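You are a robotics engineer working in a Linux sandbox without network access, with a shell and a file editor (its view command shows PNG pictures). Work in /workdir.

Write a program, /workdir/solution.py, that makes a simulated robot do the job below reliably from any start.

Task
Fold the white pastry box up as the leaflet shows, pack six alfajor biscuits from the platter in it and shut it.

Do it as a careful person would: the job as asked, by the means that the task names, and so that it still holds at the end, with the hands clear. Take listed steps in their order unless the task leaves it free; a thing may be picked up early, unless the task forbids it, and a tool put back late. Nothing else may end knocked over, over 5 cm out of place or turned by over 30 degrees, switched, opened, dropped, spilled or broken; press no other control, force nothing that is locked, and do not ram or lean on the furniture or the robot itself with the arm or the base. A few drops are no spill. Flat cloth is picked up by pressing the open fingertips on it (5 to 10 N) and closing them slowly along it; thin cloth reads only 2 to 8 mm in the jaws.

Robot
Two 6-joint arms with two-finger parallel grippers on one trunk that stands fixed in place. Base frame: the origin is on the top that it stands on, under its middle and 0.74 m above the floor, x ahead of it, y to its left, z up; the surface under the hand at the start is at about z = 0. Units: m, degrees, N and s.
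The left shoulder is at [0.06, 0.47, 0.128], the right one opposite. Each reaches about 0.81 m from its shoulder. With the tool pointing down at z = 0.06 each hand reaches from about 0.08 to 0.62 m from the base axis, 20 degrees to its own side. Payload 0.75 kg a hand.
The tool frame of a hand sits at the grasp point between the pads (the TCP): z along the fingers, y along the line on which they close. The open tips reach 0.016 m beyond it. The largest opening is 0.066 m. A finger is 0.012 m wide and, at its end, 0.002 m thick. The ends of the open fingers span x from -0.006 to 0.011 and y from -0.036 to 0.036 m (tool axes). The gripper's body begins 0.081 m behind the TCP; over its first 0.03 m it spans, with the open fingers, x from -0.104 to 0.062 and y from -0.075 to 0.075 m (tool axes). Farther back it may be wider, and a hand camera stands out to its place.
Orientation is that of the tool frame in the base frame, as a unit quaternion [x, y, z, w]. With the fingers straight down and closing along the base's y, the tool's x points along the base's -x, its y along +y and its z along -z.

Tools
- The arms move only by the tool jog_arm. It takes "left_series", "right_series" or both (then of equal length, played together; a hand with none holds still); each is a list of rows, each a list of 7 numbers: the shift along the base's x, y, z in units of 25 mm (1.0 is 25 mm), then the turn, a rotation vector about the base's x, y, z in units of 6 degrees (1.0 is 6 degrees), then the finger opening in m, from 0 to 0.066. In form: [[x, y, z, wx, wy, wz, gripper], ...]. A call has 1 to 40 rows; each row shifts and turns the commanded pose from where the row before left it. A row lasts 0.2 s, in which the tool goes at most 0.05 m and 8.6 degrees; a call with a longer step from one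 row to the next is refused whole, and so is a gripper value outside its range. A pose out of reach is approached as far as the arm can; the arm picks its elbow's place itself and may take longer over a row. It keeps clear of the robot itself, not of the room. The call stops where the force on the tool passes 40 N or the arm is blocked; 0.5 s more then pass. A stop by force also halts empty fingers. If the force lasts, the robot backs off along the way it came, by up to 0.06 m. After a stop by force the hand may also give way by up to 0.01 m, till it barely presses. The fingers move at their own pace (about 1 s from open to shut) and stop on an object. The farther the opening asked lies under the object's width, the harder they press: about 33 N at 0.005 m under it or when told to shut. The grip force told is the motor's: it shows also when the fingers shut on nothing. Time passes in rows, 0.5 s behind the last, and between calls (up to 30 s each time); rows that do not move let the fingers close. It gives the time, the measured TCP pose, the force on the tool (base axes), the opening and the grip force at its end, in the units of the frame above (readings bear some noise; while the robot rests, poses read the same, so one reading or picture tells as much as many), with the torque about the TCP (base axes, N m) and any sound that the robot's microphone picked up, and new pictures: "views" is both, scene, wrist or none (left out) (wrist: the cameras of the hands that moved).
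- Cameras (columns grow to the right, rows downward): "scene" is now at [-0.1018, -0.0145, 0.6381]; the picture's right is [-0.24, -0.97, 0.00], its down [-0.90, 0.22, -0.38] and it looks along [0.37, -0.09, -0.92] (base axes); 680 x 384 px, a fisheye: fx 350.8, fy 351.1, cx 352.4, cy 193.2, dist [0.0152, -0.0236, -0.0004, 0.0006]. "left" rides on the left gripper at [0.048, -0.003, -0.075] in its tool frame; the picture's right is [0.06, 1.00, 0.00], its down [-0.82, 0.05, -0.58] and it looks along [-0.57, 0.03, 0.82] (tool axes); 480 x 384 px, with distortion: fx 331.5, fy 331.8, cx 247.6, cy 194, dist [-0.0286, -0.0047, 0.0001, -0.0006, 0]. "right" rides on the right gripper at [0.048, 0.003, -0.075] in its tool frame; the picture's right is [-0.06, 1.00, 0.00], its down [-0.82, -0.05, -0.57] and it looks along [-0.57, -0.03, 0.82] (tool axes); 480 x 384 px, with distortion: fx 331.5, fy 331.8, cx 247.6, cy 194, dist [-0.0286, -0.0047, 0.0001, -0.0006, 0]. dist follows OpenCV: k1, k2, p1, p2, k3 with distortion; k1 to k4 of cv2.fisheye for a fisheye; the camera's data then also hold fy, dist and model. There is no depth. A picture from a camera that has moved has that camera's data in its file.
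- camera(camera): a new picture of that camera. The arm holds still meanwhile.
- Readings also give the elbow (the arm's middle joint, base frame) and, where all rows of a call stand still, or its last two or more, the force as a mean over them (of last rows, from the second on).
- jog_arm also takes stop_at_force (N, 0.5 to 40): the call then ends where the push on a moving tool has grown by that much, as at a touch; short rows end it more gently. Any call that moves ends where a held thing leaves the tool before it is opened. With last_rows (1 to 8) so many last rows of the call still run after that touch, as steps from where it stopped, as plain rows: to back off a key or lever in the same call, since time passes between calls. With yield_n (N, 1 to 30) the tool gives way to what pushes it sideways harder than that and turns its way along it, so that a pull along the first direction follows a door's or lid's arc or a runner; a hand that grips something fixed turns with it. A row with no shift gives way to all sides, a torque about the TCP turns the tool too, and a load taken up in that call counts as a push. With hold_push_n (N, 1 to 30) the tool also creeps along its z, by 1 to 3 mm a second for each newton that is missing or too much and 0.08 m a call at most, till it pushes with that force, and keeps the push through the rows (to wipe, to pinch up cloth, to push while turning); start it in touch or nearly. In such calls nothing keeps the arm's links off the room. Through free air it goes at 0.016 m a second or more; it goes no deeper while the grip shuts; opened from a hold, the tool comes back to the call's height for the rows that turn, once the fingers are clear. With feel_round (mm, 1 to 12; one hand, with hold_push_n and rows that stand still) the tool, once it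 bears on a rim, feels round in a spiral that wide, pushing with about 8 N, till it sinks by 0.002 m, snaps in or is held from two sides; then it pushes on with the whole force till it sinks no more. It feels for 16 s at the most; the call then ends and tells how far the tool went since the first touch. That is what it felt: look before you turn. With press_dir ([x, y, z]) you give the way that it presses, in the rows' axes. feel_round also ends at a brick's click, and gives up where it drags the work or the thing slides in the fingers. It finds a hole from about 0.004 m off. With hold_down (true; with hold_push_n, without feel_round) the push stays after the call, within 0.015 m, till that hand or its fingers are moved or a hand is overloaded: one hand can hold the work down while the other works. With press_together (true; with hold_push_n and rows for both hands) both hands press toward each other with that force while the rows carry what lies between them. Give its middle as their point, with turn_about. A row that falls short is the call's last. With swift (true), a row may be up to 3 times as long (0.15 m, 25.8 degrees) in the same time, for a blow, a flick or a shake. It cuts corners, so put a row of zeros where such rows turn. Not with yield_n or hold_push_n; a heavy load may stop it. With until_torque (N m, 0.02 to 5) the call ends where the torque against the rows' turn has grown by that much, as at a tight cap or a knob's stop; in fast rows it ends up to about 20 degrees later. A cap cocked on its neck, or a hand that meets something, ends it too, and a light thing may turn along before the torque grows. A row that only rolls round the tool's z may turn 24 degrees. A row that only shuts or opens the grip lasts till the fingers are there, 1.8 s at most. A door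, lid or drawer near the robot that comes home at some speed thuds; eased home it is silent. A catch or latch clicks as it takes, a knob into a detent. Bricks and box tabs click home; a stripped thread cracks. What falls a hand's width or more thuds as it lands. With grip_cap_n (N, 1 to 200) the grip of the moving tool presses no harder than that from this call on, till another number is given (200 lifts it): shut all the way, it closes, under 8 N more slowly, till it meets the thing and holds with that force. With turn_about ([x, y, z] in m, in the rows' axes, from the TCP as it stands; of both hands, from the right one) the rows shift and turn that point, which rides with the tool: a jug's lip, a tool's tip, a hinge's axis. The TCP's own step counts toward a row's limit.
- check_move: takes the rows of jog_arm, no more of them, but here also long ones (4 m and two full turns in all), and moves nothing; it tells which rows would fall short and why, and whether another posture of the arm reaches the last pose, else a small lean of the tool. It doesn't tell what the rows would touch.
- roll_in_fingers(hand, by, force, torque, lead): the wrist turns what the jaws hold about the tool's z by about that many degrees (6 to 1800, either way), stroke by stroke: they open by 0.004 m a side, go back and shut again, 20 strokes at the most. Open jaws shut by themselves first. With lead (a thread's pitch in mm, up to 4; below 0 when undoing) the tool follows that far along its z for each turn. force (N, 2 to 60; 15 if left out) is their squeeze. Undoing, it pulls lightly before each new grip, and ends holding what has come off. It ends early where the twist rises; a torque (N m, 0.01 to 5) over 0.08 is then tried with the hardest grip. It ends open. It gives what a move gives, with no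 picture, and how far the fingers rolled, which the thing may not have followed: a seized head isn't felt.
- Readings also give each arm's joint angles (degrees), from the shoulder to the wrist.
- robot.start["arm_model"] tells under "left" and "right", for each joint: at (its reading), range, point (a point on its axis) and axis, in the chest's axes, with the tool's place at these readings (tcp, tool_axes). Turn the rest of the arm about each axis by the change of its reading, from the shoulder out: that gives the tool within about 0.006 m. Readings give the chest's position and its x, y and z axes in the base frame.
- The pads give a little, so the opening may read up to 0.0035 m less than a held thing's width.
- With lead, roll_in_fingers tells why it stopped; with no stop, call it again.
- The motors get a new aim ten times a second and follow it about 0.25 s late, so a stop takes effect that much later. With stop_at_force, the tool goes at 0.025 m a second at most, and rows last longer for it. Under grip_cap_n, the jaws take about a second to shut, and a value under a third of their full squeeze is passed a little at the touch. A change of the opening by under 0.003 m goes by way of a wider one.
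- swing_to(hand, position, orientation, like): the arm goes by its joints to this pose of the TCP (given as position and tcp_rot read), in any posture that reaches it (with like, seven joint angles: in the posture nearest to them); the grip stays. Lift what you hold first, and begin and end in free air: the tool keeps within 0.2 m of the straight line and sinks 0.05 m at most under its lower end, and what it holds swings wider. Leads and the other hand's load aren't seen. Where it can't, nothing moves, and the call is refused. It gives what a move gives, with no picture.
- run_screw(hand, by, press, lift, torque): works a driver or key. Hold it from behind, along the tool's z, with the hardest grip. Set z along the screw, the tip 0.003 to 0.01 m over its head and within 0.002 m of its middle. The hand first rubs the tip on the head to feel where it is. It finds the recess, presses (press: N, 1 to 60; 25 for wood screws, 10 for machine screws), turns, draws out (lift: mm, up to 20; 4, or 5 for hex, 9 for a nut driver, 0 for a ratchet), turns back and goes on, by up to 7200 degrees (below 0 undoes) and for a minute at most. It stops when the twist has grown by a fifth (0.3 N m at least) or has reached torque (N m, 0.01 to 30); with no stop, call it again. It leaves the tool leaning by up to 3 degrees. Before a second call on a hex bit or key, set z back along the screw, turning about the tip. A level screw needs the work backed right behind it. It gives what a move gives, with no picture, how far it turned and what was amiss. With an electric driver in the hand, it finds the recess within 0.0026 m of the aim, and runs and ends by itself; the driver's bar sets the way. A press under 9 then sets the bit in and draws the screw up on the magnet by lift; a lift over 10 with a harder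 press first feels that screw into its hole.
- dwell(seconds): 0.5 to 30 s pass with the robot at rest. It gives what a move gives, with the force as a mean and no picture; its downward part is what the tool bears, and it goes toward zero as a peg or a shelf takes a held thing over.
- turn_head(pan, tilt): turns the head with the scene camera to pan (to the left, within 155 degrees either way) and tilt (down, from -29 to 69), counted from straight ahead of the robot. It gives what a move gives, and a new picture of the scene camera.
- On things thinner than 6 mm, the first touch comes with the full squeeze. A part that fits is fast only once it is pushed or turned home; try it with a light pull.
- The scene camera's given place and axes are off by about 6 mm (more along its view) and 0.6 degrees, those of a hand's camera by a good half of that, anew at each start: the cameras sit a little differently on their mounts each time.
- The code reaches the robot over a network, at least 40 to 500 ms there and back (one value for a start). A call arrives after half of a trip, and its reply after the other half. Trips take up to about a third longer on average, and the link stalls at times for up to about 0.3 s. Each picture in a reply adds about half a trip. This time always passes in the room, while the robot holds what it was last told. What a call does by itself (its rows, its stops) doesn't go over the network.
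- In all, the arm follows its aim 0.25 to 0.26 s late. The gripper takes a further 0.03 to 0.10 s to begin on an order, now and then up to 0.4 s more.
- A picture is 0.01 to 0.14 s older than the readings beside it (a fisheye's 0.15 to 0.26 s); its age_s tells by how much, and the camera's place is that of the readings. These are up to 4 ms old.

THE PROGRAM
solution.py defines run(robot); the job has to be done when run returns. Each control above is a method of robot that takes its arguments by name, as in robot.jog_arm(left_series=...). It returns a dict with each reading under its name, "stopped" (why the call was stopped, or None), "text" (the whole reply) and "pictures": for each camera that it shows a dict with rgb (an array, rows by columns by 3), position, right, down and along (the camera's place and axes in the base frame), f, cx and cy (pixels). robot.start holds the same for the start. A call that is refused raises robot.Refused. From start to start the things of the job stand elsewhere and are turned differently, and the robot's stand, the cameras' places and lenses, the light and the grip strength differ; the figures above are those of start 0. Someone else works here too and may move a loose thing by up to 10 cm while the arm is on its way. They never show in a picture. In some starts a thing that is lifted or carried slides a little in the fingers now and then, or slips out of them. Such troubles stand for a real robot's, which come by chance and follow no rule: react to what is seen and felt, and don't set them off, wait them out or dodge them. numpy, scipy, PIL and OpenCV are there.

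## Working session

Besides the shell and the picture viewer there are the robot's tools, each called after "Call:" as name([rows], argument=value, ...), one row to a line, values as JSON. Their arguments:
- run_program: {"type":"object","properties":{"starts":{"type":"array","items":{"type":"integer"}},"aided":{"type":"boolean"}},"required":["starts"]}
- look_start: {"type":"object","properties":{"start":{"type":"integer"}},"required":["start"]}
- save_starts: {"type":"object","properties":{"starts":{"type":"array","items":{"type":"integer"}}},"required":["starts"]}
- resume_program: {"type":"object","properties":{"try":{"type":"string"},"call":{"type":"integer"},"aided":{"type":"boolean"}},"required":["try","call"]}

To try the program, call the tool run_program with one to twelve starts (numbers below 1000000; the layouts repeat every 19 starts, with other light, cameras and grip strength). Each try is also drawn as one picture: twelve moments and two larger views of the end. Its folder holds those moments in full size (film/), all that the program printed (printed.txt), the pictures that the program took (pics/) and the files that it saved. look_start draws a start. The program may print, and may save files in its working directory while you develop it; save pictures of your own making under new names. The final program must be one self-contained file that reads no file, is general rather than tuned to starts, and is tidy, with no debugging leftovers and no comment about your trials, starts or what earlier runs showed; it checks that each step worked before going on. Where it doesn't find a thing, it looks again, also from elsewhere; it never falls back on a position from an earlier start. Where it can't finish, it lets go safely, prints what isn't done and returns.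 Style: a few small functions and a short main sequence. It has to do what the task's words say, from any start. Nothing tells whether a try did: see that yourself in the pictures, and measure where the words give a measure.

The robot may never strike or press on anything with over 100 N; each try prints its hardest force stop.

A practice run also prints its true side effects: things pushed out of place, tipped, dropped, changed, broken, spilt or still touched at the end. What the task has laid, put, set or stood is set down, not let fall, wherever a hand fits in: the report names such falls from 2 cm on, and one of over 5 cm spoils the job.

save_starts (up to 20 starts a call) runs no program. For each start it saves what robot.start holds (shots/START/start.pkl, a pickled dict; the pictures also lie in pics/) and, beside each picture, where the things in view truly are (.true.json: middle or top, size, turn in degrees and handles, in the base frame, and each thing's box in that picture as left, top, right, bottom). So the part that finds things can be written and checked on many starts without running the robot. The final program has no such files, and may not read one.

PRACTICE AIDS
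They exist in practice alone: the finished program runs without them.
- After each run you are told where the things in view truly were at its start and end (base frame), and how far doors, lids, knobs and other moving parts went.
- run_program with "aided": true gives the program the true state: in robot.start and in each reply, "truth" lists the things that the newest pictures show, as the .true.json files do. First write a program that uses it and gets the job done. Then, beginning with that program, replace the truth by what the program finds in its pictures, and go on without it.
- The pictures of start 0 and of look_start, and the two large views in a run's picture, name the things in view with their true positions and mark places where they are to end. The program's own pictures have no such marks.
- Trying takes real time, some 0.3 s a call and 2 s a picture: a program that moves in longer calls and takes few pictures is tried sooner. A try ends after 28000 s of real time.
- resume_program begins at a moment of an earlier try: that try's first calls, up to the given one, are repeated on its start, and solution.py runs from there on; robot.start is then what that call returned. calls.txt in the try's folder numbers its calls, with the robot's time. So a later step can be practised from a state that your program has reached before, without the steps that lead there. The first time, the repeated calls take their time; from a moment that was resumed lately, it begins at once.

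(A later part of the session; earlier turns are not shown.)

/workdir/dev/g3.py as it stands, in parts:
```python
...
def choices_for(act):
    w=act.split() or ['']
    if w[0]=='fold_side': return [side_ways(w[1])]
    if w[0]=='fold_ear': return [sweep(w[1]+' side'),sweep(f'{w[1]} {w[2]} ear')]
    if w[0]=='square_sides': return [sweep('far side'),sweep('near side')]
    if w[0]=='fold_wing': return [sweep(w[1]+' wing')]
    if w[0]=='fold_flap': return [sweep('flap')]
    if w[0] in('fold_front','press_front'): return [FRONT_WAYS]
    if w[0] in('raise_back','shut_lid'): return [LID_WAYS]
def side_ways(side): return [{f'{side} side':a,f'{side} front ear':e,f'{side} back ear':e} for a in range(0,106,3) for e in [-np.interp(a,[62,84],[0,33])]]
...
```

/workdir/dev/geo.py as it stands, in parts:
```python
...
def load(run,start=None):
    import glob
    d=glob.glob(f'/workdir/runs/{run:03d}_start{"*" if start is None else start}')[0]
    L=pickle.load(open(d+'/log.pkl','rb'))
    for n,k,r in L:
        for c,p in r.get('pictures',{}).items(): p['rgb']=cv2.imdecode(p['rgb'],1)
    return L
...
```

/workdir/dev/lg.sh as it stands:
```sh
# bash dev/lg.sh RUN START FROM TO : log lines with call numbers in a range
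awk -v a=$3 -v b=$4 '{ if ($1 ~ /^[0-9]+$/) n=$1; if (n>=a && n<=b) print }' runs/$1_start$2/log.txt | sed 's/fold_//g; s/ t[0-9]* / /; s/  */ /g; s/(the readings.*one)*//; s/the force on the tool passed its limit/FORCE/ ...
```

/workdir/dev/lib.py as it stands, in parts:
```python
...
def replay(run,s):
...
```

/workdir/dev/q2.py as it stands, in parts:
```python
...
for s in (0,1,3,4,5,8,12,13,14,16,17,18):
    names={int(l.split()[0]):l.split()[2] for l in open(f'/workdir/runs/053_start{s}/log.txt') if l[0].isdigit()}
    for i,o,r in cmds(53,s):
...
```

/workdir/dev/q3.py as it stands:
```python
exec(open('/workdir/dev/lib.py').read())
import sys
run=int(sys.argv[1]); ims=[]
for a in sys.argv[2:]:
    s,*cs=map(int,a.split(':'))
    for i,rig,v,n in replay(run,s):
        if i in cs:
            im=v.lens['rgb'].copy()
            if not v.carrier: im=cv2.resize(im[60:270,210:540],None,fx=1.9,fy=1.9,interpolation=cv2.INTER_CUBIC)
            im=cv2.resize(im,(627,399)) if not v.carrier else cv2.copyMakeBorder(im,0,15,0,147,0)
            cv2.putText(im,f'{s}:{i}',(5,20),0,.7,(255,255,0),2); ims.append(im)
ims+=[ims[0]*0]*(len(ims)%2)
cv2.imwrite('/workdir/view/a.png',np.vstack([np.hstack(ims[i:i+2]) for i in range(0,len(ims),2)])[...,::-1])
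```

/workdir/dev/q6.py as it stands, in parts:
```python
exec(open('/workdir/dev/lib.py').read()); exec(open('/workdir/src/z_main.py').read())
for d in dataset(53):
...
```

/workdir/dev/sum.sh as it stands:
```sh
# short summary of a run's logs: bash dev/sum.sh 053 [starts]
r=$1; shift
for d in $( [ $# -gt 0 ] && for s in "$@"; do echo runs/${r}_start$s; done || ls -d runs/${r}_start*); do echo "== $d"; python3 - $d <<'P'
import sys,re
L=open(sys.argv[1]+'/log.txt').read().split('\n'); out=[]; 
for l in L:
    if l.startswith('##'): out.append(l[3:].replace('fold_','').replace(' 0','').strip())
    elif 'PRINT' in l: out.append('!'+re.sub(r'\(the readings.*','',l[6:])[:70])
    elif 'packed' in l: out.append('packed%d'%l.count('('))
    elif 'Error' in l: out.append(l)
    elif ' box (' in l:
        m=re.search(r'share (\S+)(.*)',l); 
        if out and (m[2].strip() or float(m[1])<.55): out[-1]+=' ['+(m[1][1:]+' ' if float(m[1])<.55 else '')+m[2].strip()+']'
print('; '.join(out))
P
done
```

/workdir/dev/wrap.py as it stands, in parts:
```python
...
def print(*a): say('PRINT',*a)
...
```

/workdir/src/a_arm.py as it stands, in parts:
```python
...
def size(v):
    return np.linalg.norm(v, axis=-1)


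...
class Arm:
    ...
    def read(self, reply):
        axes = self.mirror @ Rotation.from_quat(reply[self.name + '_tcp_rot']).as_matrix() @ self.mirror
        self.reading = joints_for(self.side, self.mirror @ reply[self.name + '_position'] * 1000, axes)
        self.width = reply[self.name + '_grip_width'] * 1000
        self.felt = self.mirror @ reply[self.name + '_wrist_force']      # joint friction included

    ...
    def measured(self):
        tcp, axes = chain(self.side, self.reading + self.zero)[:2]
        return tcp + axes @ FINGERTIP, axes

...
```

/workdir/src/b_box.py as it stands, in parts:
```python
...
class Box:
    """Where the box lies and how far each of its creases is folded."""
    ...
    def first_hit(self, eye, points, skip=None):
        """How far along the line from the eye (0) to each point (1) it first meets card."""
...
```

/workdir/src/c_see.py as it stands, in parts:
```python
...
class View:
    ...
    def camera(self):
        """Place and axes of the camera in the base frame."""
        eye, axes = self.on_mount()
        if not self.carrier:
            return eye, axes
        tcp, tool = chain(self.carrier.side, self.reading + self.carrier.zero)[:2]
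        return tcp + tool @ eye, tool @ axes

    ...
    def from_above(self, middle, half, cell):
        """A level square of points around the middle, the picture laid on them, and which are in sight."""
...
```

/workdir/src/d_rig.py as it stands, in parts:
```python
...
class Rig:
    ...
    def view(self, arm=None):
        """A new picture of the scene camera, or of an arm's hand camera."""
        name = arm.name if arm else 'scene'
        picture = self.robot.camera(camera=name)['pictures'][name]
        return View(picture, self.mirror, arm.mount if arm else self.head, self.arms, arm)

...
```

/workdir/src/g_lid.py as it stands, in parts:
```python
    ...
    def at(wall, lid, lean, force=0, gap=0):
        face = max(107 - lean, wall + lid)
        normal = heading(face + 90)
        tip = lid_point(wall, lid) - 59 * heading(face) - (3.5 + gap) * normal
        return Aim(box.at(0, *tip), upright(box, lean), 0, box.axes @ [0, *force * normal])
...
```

View /workdir/view/a.png

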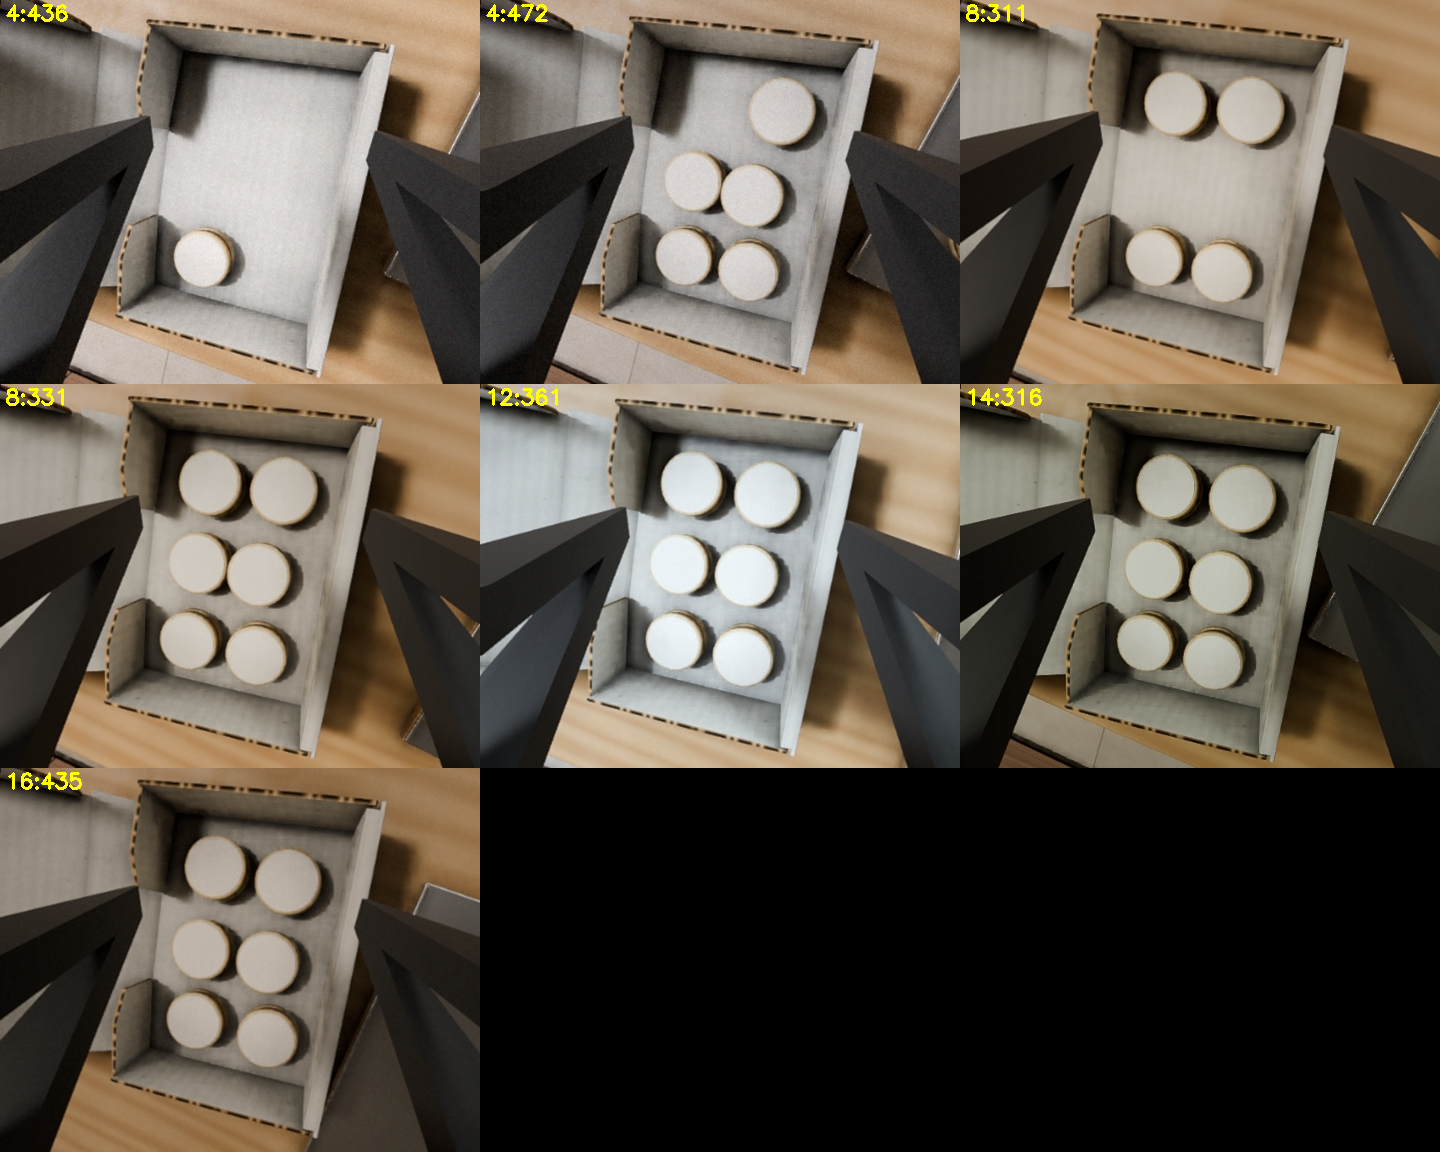

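```bash
cd /workdir; cat > /tmp/mkb.py <<'E'
exec(open('/workdir/dev/lib.py').read())
out=[]
for s in (4,8,12,14,16):
    L=geo.load(53,s); log=open(f'/workdir/runs/053_start{s}/log.txt').read().split('\n')
    pk=[int([x for x in log[:j] if x[:1].isdigit()][-1].split()[0])+1 for j,l in enumerate(log) if l.startswith('   packed')]
    first=[int([x for x in log[:j] if x[:1].isdigit()][-1].split()[0]) for j,l in enumerate(log) if l.startswith('## fill_beds')][0]
    for i,rig,v,n in replay(53,s):
        if i>=first:
            for a,z,m in zip(rig.arms,n['zero'],n['mount']): a.zero[:]=z; a.mount[:]=m
            rig.head[:]=n['head']
            T=np.array([np.array(x['centre'])*1000+[0,0,9] for x in L[i][2]['truth'] if x['name'].startswith('alf')]).reshape(-1,3)
            import copy as cp
            out.append(dict(s=s,i=i,kind='packed' if i in pk else 'pick' if v.carrier else 'scene',v=cp.deepcopy(v),T=T,pose=n['pose'],angle=n['angle'],off=np.r_[(n['pose']-n['truth']['pose'])[:2],0]))
pickle.dump(out,open('/tmp/B.pkl','wb')); print(len(out))
E
python3 /tmp/mkb.py; cat > /tmp/t3.py <<'E'
exec(open('/workdir/dev/lib.py').read())
def fb(view, middle=(220, 0, 26), half=400, cell=1.5,k=0,w=1,fl=.035):
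    grid, top, shown = view.from_above(middle, half, cell)
    along_x, along_y = np.gradient(cv2.GaussianBlur(np.log(top[..., 2])*(1+k)-k*np.log(top[...,0]), (0, 0), 1 / cell), cell)
    slope = along_x + 1j * along_y
    field = slope**2 / (abs(slope)**2 + fl**2) * shown
    steps = np.arange(-int(26 / cell), int(26 / cell) + 1) * cell
    offsets = steps[:, None] + 1j * steps
    ring = np.exp(-(abs(offsets) - 20)**2 / 3)
    ring = ring / ring.sum() * np.exp(2j * np.angle(offsets))
    disc = abs(offsets) < 14
    score = cv2.filter2D(field.real, -1, ring.real) + cv2.filter2D(field.imag, -1, ring.imag) - w*cv2.filter2D(abs(field),-1,disc/disc.sum())
    peaks = (score == cv2.dilate(score, np.ones(ring.shape))) & (score > .1)
    return np.column_stack([grid[peaks], score[peaks]])[np.argsort(-score[peaks])]
B=pickle.load(open('/tmp/B.pkl','rb'))
for k,w in ((0,0),(0,1),(1,0),(1,1),(2,1),(2,2),(3,1)):
    R={}
    for d in B:
        box=Box(d['pose']); box.angle.update(d['angle']); T=d['T']+d['off']; v=d['v']
        if d['kind']=='packed': S=fb(v,box.at(0,0,21),115,1,k,w); T=T[T[:,2]<23]; S=S[(abs((S[:,:3]-box.at(0,0,0))@box.axes)[:,:2]<[74,50]).all(1)]
        elif d['kind']=='scene': S=fb(v,k=k,w=w); T=T[T[:,2]>23]; S=S[np.isinf(box.first_hit(v.camera()[0],S[:,:3]))]
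        else:
            p=v.carrier.measured()[0]; T=T[[size(T[:,:2]-p[:2]).argmin()]]; S=fb(v,T[0],45,.75,k,w)
        ok=np.array([len(T)>0 and size(T[:,:2]-s[:2]).min()<12 for s in S],bool); r=R.setdefault(d['kind'],[[],[0]]); r[0]+=list(S[ok,3])+[0]*(len(T)-ok.sum()); r[1]+=list(S[~ok,3])
    print(k,w,*[f"{n}: true {np.sort(r[0])[:4]} false {np.sort(r[1])[-2:]} |" for n,r in R.items()])
E
python3 /tmp/t3.py
```

```text
59
0 0 scene: true [0.88 0.89 0.89 0.89] false [0.34 0.36] | pick: true [0.32 0.41 0.43 0.48] false [0.35 0.45] | packed: true [0.44 0.44 0.45 0.51] false [0.32 0.36] |
0 1 scene: true [0.87 0.87 0.87 0.88] false [0.27 0.28] | pick: true [0.17 0.4  0.42 0.46] false [0.22 0.24] | packed: true [0.43 0.44 0.45 0.51] false [0.27 0.32] |
1 0 scene: true [0.92 0.92 0.93 0.93] false [0.38 0.38] | pick: true [0.34 0.42 0.5  0.51] false [0.41 0.49] | packed: true [0.48 0.5  0.51 0.57] false [0.32 0.36] |
1 1 scene: true [0.89 0.89 0.89 0.9 ] false [0.27 0.31] | pick: true [0.18 0.4  0.48 0.49] false [0.19 0.23] | packed: true [0.47 0.49 0.49 0.55] false [0.27 0.32] |
2 1 scene: true [0.87 0.88 0.88 0.88] false [0.28 0.31] | pick: true [0.18 0.42 0.49 0.51] false [0.19 0.24] | packed: true [0.51 0.53 0.54 0.57] false [0.26 0.32] |
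2 2 scene: true [0.77 0.81 0.82 0.82] false [0.28 0.28] | pick: true [0.   0.4  0.43 0.44] false [0.19 0.24] | packed: true [0.5  0.51 0.52 0.55] false [0.21 0.27] |
3 1 scene: true [0.83 0.85 0.85 0.86] false [0.29 0.31] | pick: true [0.17 0.44 0.48 0.53] false [0.2  0.24] | packed: true [0.54 0.55 0.58 0.58] false [0.25 0.32] |
```

```bash
cd /workdir; sed -i '/^for k,w/,$d' /tmp/t3.py; cat >> /tmp/t3.py <<'E'
out=[]
for d in B:
    if d['kind']=='pick':
        v=d['v']; T=d['T']+d['off']; p=v.carrier.measured()[0]; T=T[[size(T[:,:2]-p[:2]).argmin()]]; S=fb(v,T[0],45,.75,2,1); S=S[size(S[:,:2]-T[0,:2])<12]
        out.append((S[0,3] if len(S) else 0,d['s'],d['i'],(T[0]-p).round(),v))
out.sort(key=lambda o:o[0]); print([round(o[0],2) for o in out]); print([o[1:4] for o in out[:4]])
cv2.imwrite('/workdir/view/a.png',np.hstack([o[4].lens['rgb'] for o in out[:3]])[...,::-1])
E
python3 /tmp/t3.py; bash dev/lg.sh 053 4 420 436 130
```

```text
[np.float64(0.18), np.float64(0.42), np.float64(0.49), np.float64(0.51), np.float64(0.51), np.float64(0.53), np.float64(0.56), np.float64(0.57), np.float64(0.57), np.float64(0.57), np.float64(0.58), np.float64(0.59), np.float64(0.6), np.float64(0.61), np.float64(0.62), np.float64(0.62), np.float64(0.62), np.float64(0.62), np.float64(0.63), np.float64(0.63), np.float64(0.64), np.float64(0.65), np.float64(0.66), np.float64(0.66), np.float64(0.66), np.float64(0.67), np.float64(0.67), np.float64(0.67), np.float64(0.67), np.float64(0.68), np.float64(0.68)]
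[(4, 430, array([ 58.,  17., -21.])), (12, 342, array([ -0.,   1., -21.])), (12, 335, array([ -1.,   1., -21.])), (4, 439, array([  3.,   4., -19.]))]
420 park F(280 280 150) e(0.4 2.3 1.7) f(6 -4 0) g40 K(280 -370 150) e(0.4 -0.3 0.3) f(-2 2 -5) g40 | 
421 box (229 -16 184) moved (-0.0 -0.6 -0.8) err (-6.2 2.7 0.3) share 0.51 BW 41/88 L 13/10
## fill_beds 2
422 pack>fill_beds>pick>over F(227 123 46) e(-1.3 0.2 -1.2) f(0 0 4) g66 | 
424 pack>fill_beds>pick F(227 123 14) e(-0.0 0.0 -0.3) f(0 -2 4) g58 | 
425 pack>fill_beds>pick F(227 123 14) e(-0.4 -0.7 -1.2) f(2 -2 4) g42 | 
426 >fill_beds>set_down>over F(284 -39 35) e(0.4 -0.4 -2.0) f(-1 0 3) g40 | BW=39 b(289 -38 34)
427 pack>fill_beds>set_down F(284 -39 12) e(-0.2 -0.2 0.6) f(2 -2 4) g40 | b(289 -38 15)
428 pack>fill_beds>set_down F(274 -28 66) e(0.9 -1.1 1.0) f(0 1 -5) g46 | 
429 pack>fill_beds>pick>over F(154 134 46) e(-1.6 1.5 1.3) f(0 -1 4) g66 | b(217 150 17)
PRINT fill_beds: the biscuit is no longer where it was
431 pack>let_go F(154 145 100) e(2.3 -1.9 0.1) f(-1 0 -6) g66 K(280 -370 205) e(-0.4 -1.5 -0.6) f(2 0 -6) g40 | 
432 pack>lift F(154 145 100) e(2.7 -2.2 1.4) f(1 0 -6) g66 K(280 -370 205) e(-0.3 -1.5 0.5) f(1 -1 -6) g40 | 
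433 pack>park F(280 280 150) e(1.9 -2.1 -1.0) f(-3 3 -2) g40 K(280 -370 150) e(-0.3 1.3 0.3) f(1 -1 6) g40 | 
434 box (228 -16 184) moved (-0.3 -0.1 -0.1) err (-6.5 2.7 0.2) share 0.52
435 cked>packed>look_at>over F(192 5 134) e(-0.1 0.0 -2.7) f(-4 10 -4) g66 | 
 packed (-52 24) (63 19)
```

View /workdir/view/a.png

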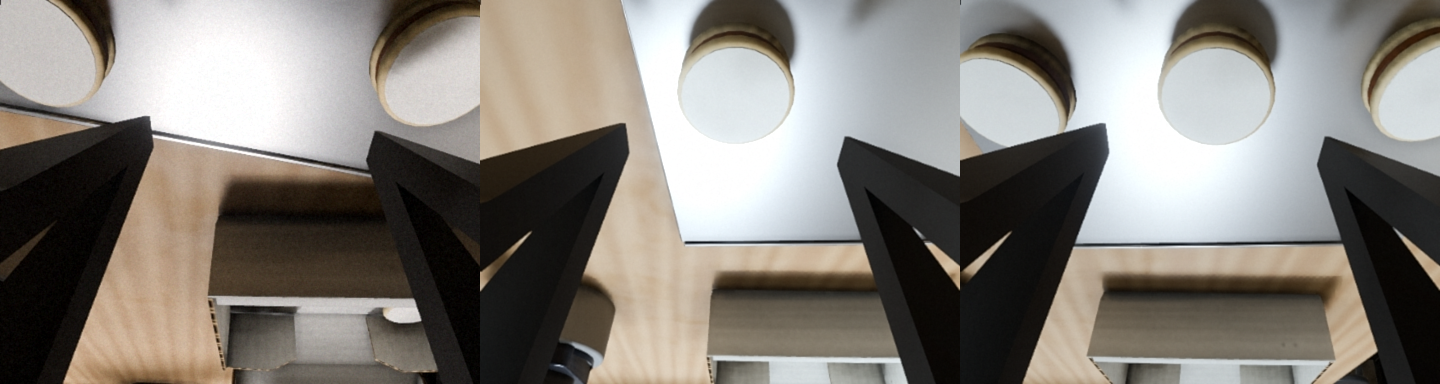

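```bash
cd /workdir; bash dev/lg.sh 053 8 296 309 200; grep -h "left the tool" runs/053_start*/log.txt | cut -c1-100 | head -3; cat > /tmp/t4.py <<'E'
exec(open('/tmp/t3.py').read().split('out=[]')[0])
for d in B:
    if d['kind']=='pick' and d['i']%2:
        v=d['v']; T=d['T']+d['off']; p=v.carrier.measured()[0]; T=T[[size(T[:,:2]-p[:2]).argmin()]]
        print(d['s'],np.array([np.r_[fb(v,[*T[0,:2],z],45,.75,3,1)[:1,3],0][0] for z in (14,18,22,26,30,34)]))
import re
for s in (0,1,3,4,5,8,12,13,14,16,17,18):
    L=geo.load(53,s); print(s,[(i,r['stopped'][:60]) for i,(n,k,r) in enumerate(L) if r.get('stopped') and 'left the' in r['stopped']])
E
python3 /tmp/t4.py
```

```text
297 pack>fill_beds>pick F(283 246 14) e(-0.3 0.5 -1.1) f(2 -1 4) g59 | 
298 pack>fill_beds>pick F(283 246 14) e(-2.0 -0.1 -1.9) f(-2 0 3) g43 | 
299 >fill_beds>set_down>over F(176 -4 35) e(-1.4 -0.7 -0.4) f(1 -3 4) g40 | b(175 -5 40)
300 pack>fill_beds>set_down F(176 -4 13) e(-0.8 -0.1 0.3) f(2 -3 3) g40 | b(175 -4 19)
301 pack>fill_beds>set_down F(184 8 66) e(0.0 0.6 -2.4) f(0 2 -6) g46 | B(231 -22 186) b(174 -4 12)
302 pack>fill_beds>pick>over F(209 254 46) e(1.4 0.1 1.2) f(0 -1 5) g66 | 
304 pack>fill_beds>pick F(209 256 14) e(0.0 -0.1 1.0) f(1 -1 6) g58 | 
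305 pack>fill_beds>pick F(209 256 14) e(-1.2 0.7 -1.0) f(0 1 4) g48 | 
PRINT fill_beds: the biscuit is not in the fingers
306 pack>let_go F(209 268 68) e(-0.8 0.5 -2.0) f(0 -1 -7) g66 K(280 -370 205) e(-0.3 -0.6 -1.8) f(2 1 -6) g40 | 
307 pack>lift F(209 268 72) e(-0.8 0.6 -1.3) f(0 0 -8) g66 K(280 -370 205) e(-0.3 -0.5 -0.8) f(1 1 -6) g40 | 
308 pack>park F(280 280 150) e(1.6 0.8 -0.6) f(-6 5 -4) g39 K(280 -370 150) e(-0.1 -0.1 0.7) f(0 0 6) g40 | 
309 box (231 -18 186) moved (-1.1 2.6 -0.9) err (0.2 3.6 -0.5) share 0.54
4 [0.61 0.65 0.65 0.59 0.5  0.4 ]
4 [0.66 0.66 0.62 0.53 0.43 0.29]
4 [0.67 0.71 0.69 0.63 0.54 0.42]
8 [0.62 0.69 0.69 0.65 0.56 0.46]
8 [0.71 0.75 0.73 0.67 0.57 0.47]
8 [0.71 0.76 0.75 0.69 0.61 0.48]
8 [0.73 0.78 0.76 0.7  0.59 0.43]
12 [0.54 0.56 0.56 0.53 0.46 0.4 ]
12 [0.57 0.57 0.54 0.48 0.41 0.33]
12 [0.58 0.65 0.64 0.61 0.53 0.42]
14 [0.65 0.67 0.64 0.56 0.45 0.35]
14 [0.72 0.75 0.71 0.63 0.5  0.34]
14 [0.71 0.72 0.7  0.62 0.51 0.34]
16 [0.66 0.7  0.68 0.63 0.54 0.45]
16 [0.71 0.74 0.74 0.68 0.61 0.48]
16 [0.68 0.74 0.73 0.67 0.59 0.46]
0 []
1 []
3 []
4 []
5 []
8 []
12 []
13 []
14 []
16 []
17 []
18 []
```

```bash
cd /workdir; awk '/## shut_lid/{p=1} p{print}' runs/053_start4/log.txt | sed 's/shut_lid//g; s/ t[0-9]* / /; s/  */ /g; s/e([^)]*) //g' | cut -c1-150; echo; awk '/## shut_lid/{p=1} p{print}' runs/053_start14/log.txt | sed 's/shut_lid//g; s/ t[0-9]* / /; s/  */ /g; s/e([^)]*) //g' | cut -c1-150; bash dev/lg.sh 053 4 452 472 140 | grep "B(\|box"
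```

```text
## 0
474 shut>>over F(222 54 65) f(2 0 3) g44 | 
475 shut> F(222 54 57) f(3 -2 20) g43 | 
476 shut>>over K(257 -259 110) f(1 -1 4) g66 | 
477 shut> K(247 -166 54) f(-5 -5 2) g66 | T=1 BW=44
478 shut> K(244 -144 71) f(0 -3 -7) g66 | FW=90 BW=57 L=11
479 shut> K(241 -114 82) f(-3 -6 -0) g66 | BW=72 L=14
480 shut> K(238 -88 86) f(-3 -9 1) g66 | FBE=89 NBE=89 BW=85 L=16
481 shut> K(236 -71 83) f(-4 -8 2) g66 | FBE=90 NBE=90 BW=90 L=24
482 shut> K(235 -60 78) f(-5 -8 2) g66 | FW=89 L=38
483 shut> K(234 -53 71) f(-4 -9 4) g66 | L=49
484 shut> K(233 -50 64) f(-3 -12 6) g66 | L=56
485 shut> F(221 61 129) f(-2 7 0) g44 | T=0 L=55 B(235 -5 187) b(178 14 12) b(237 -30 12)
486 shut> F(221 59 119) f(1 0 3) g44 K(233 -50 64) f(-3 -6 3) g66 | b(290 -22 12) b(284 24 12)
487 shut> F(222 55 107) f(2 0 3) g44 K(233 -50 64) f(-2 -6 2) g66 | 
488 shut> F(222 48 101) f(-2 7 3) g44 K(233 -50 64) f(-3 -6 2) g66 | F=89 b(234 12 12)
489 shut> F(223 44 93) f(-3 8 1) g44 K(233 -48 63) f(-6 -9 2) g66 | L=57 F=108
490 shut> F(223 46 81) f(1 0 4) g44 K(233 -47 60) f(-4 -9 2) g66 | L=62 F=112
491 shut> F(222 49 69) f(0 0 3) g44 K(233 -45 58) f(-4 -9 2) g66 | L=68 F=114
492 shut> F(222 50 62) f(0 0 4) g44 K(233 -44 56) f(-5 -11 2) g66 | L=73 F=112
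493 shut> F(219 75 74) f(3 -8 -4) g44 | L=74 F=99
494 shut> K(233 -43 53) f(-3 -10 1) g66 | L=81 F=96
495 shut> K(233 -42 50) f(-4 -10 3) g66 | L=88 F=92
496 shut> K(232 -41 47) f(-4 -12 3) g66 | L=93 F=88
497 shut> K(232 -41 47) f(2 2 -4) g66 | BW=89 L=91
498 shut>lift F(219 75 74) f(2 -5 -3) g44 K(232 -41 72) f(-1 -2 -6) g66 | FBE=89 BW=86 L=76 F=93 B(235 -2 186) b(178 18 12) b(236 -27 12)
499 shut>park F(280 280 150) f(3 -1 -5) g40 K(280 -370 150) f(6 5 1) g40 | FS=90
501 shut>find_box>park F(280 280 150) f(7 -4 2) g40 K(280 -370 150) f(8 3 3) g40 | 
502 box (231 -4 184) moved (2.2 1.5 -2.9) err (-4.1 -2.7 -2.5) share 0.43 BW 89/86 L 81/76
PRINT The box is folded, packed with six biscuits and shut.

## 0
318 shut>>over F(224 40 65) f(0 2 2) g44 | 
319 shut> F(224 40 57) f(-2 2 20) g44 | T=1
320 shut>>over K(273 -271 110) f(0 -2 3) g66 | T=0
321 shut> K(260 -192 40) f(-4 -2 -2) g66 | L=3 BW=42 NFE=91
322 shut> K(255 -156 71) f(0 -2 -8) g66 | L=4 BW=60
323 shut> K(250 -127 82) f(0 -1 -7) g66 | L=5 BW=75
324 shut> K(246 -101 86) f(-4 -6 1) g66 | FBE=90 L=7 BW=88 NBE=90
325 shut> K(243 -84 83) f(-3 -8 3) g66 | L=22 BW=90
326 shut> K(242 -73 78) f(-4 -8 3) g66 | L=36
327 shut> K(241 -66 71) f(-3 -6 3) g66 | L=48
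328 shut> K(240 -63 64) f(-2 -6 6) g66 | L=55
329 shut> F(223 48 127) f(-3 7 0) g44 | 
330 shut> F(223 45 117) f(1 -1 3) g44 K(240 -63 64) f(-3 -5 4) g66 | 
331 shut> F(224 41 107) f(-2 2 2) g44 K(240 -63 64) f(-2 -4 2) g66 | L=56 F=68
332 shut> F(225 35 101) f(-4 10 2) g44 K(240 -63 64) f(-2 -4 2) g66 | F=85
333 shut> F(226 30 93) f(-5 14 2) g44 K(240 -62 63) f(-2 -11 5) g66 | FBE=89 L=63 BW=87 F=96 NBE=89
334 shut> F(225 33 81) f(1 4 4) g44 K(240 -60 60) f(-4 -12 3) g66 | FBE=90 L=66 BW=89 F=106 NBE=90 b(180 -6 12)
335 shut> F(225 35 69) f(-1 4 4) g44 K(239 -58 58) f(-4 -13 4) g66 | L=70 BW=90 F=113
336 shut> F(225 37 62) f(0 2 3) g44 K(239 -57 56) f(-4 -13 4) g66 | L=74 F=112 NFE=90
337 shut> F(221 61 74) f(4 -10 -4) g44 | L=75 F=99
338 shut> K(239 -56 53) f(-3 -8 3) g66 | L=83 F=96 b(291 -39 12) b(234 -2 12)
339 shut> K(239 -55 50) f(-2 -10 3) g66 | L=88 F=92
340 shut> K(239 -55 47) f(-3 -11 6) g66 | L=93 F=88 b(186 -53 12) b(285 10 12) b(239 -47 12)
341 shut> K(239 -55 47) f(1 1 -4) g66 | F=87
342 shut>lift F(221 61 74) f(2 -6 -4) g44 K(239 -55 72) f(1 0 -7) g66 | 
343 shut>park F(280 280 150) f(2 0 -6) g40 K(280 -370 150) f(4 2 -2) g40 | FS=90
344 box (234 -16 189) moved (0.4 3.2 0.0) err (-2.0 2.9 -0.1) share 0.51 BW 89/90 L 93/93
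PRINT The box is folded, packed with six biscuits and shut.
464 pack>fill_beds>set_down F(227 7 9) e(1.6 -1.6 2.8) f(2 -4 6) g40 | FW=90 BW=37 B(235 -15 185) b(289 -33 12) b(284 13 12) b(236 -39 12) b
465 pack>fill_beds>set_down F(221 17 64) e(-1.6 0.1 -1.0) f(0 0 -6) g46 | FW=89 FBE=86 BW=36 B(235 -8 186) b(290 -25 12) b(284 20 12) b(178 
469 pack>find_box>park F(280 280 150) e(-0.5 1.6 1.4) f(2 -2 -1) g40 K(280 -370 150) e(-1.0 -0.9 -2.3) f(-2 0 -6) g40 | 
470 box (228 -6 186) moved (-0.0 10.3 2.8) err (-6.5 2.3 0.4) share 0.46
```

```bash
cd /workdir; cat > /tmp/t1.py <<'E'
exec(open('/workdir/dev/lib.py').read())
for s in (4,8,12,14,16):
    L=geo.load(53,s); n=len(L); fm=0
    for c in range(n-30,n):
        T={x['name'][17:]:x for x in L[c][2].get('truth',[]) if x['name'].startswith('white')}
        fm=max(fm,T.get('lid flap',{}).get('now',0))
        if c>=n-(9 if s==4 else 6): print(s,c,L[c][0][:3],*[f"{''.join(w[0] for w in k.split())}={x['now']:.1f}" for k,x in T.items() if 'now' in x and any(w in k for w in ('lid','back','side'))],L[c][2].get('heard',''))
    print('  flap max',fm)
print([x for x in L[-1][2]['truth'] if x['name'].endswith(('lid','flap'))])
E
python3 /tmp/t1.py; ls runs/053_start4 | head -20; tail -3 runs/053_start4/calls.txt
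```

```text
4 494 jog l=81.4 bw=90.5 lf=96.5 lbe=90.0 rbe=90.0 
4 495 jog l=88.0 bw=90.5 lf=92.1 lbe=89.9 rbe=89.9 
4 496 jog l=92.6 bw=90.5 lf=87.7 lbe=90.0 rbe=90.0 
4 497 jog l=91.4 bw=89.1 lf=88.5 lbe=89.5 rbe=89.5 
4 498 jog l=76.5 lf=93.3 bw=85.7 lbe=89.3 
4 499 jog lf=93.3 llw=90.9 ls=89.5 
4 500 cam lf=93.3 ls=89.5 l=76.5 
4 501 jog lf=93.3 ls=89.5 l=76.5 
4 502 cam lf=93.3 ls=89.5 l=76.5 
  flap max 113.8
8 354 jog l=88.6 bw=90.5 lf=91.6 lbe=89.9 rbe=89.9 
8 355 jog l=92.6 bw=90.5 lf=87.7 lbe=90.0 rbe=90.0 
8 356 jog l=93.0 bw=90.0 lf=87.2 lbe=89.6 rbe=89.6 
8 357 jog l=93.0 bw=90.0 lf=87.2 lbe=89.6 rbe=89.6 
8 358 jog lf=87.2 ls=89.5 llw=91.8 
8 359 cam ls=89.5 l=93.0 bw=90.0 
  flap max 107.2
12 392 jog l=89.2 bw=90.2 lf=91.0 lbe=89.8 rbe=89.8 
12 393 jog l=92.6 bw=90.5 lf=87.7 lbe=90.0 rbe=90.0 
12 394 jog l=93.0 bw=90.0 lf=87.2 lbe=89.6 rbe=89.6 
12 395 jog l=93.0 bw=90.0 lf=87.2 lbe=89.6 rbe=89.6 
12 396 jog lf=87.2 ls=89.5 llw=91.9 l=93.0 
12 397 cam ls=89.5 llw=91.9 l=93.0 bw=90.0 
  flap max 106.0
14 339 jog l=88.5 bw=90.5 lf=91.7 lbe=89.9 rbe=89.9 
14 340 jog l=92.6 bw=90.5 lbe=90.0 lf=87.7 rbe=90.0 
14 341 jog l=93.0 bw=90.0 lf=87.2 lbe=89.6 rbe=89.6 
14 342 jog l=93.0 bw=90.0 lf=87.2 lbe=89.6 
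14 343 jog lf=87.2 ls=89.5 llw=91.4 
14 344 cam ls=89.5 bw=90.0 l=93.0 
  flap max 112.9
16 458 jog bw=90.3 l=90.4 lf=89.9 lbe=90.3 rbe=90.3 
16 459 jog l=92.6 bw=90.5 lf=87.7 lbe=90.5 rbe=90.5 
16 460 jog l=93.4 bw=89.5 lf=86.7 lbe=89.6 rbe=89.6 
16 461 jog l=93.4 bw=89.5 lf=86.7 lbe=89.6 rbe=89.6 
16 462 jog lf=86.7 bw=89.5 rbe=89.6 
16 463 cam bw=89.5 rbe=89.6 lbe=89.6 
  flap max 105.8
[]
calls.txt
film
film.png
log.pkl
log.txt
notes.pkl
pics
printed.txt
solution.py
500 1176.2 s camera
501 1180.3 s jog_arm
502 1180.5 s camera
```

```bash
cd /workdir; ls runs/053_start4/film; bash dev/sum.sh 053 4 | cut -c1-1500; grep -o "NWg=[0-9]*\|FWg=[0-9]*" runs/053_start4/log.txt | tail -8 | tr '\n' ' '; python3 dev/q3.py 53 4:470:502 14:344 12:397
```

```text
00_0s.png
01_68s.png
02_155s.png
03_265s.png
04_436s.png
05_535s.png
06_664s.png
07_778s.png
08_979s.png
09_1049s.png
10_1124s.png
11_1181s.png
== runs/053_start4
drag; drag; drag; side far [FS 84/84]; drag; drag; side near [NS 6/0]; side near 1; !fold_side: stopped in row 5 (left hand): the force on the tool passed  [NS 6/0]; side near [NS 6/0]; side near 1 [NS 84/83]; ear far back [FS 84/82 FBE 87/87]; ear near back [NS 81/81 NBE 87/86]; ear far front [FS 78/73 FFE 87/85]; ear near front [NS 75/75 NFE 90/87]; square_sides [FS 87/85 NS 87/84]; drag; front [FW 90/90 WT 80/78 IW 99/101]; press_front; drag; wing far [FWg 90/91]; drag; wing near [NWg 93/91]; drag; flap [F 45/47]; raise_back [BW 1/-0 L 13/6]; raise_back 1 [BW 5/-0 L 1/6]; raise_back 2; !raise_back: stopped in row 10 (right hand): the force on the tool pass [BW 9/-0 L 1/9]; raise_back 1 [.51 BW 29/84 L 25/10]; raise_back 2 [.51 BW 41/88 L 13/10]; fill_beds 2; !fill_beds: the biscuit is no longer where it was [.52 ]; packed3; packed2; fill_beds 2 [.46 ]; packed3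; packed6; shut_lid [.43 BW 89/86 L 81/76]; !The box is folded, packed with six biscuits and shut.
FWg=88 FWg=172 FWg=91 NWg=4 NWg=74 NWg=172 NWg=91 NWg=90 
```

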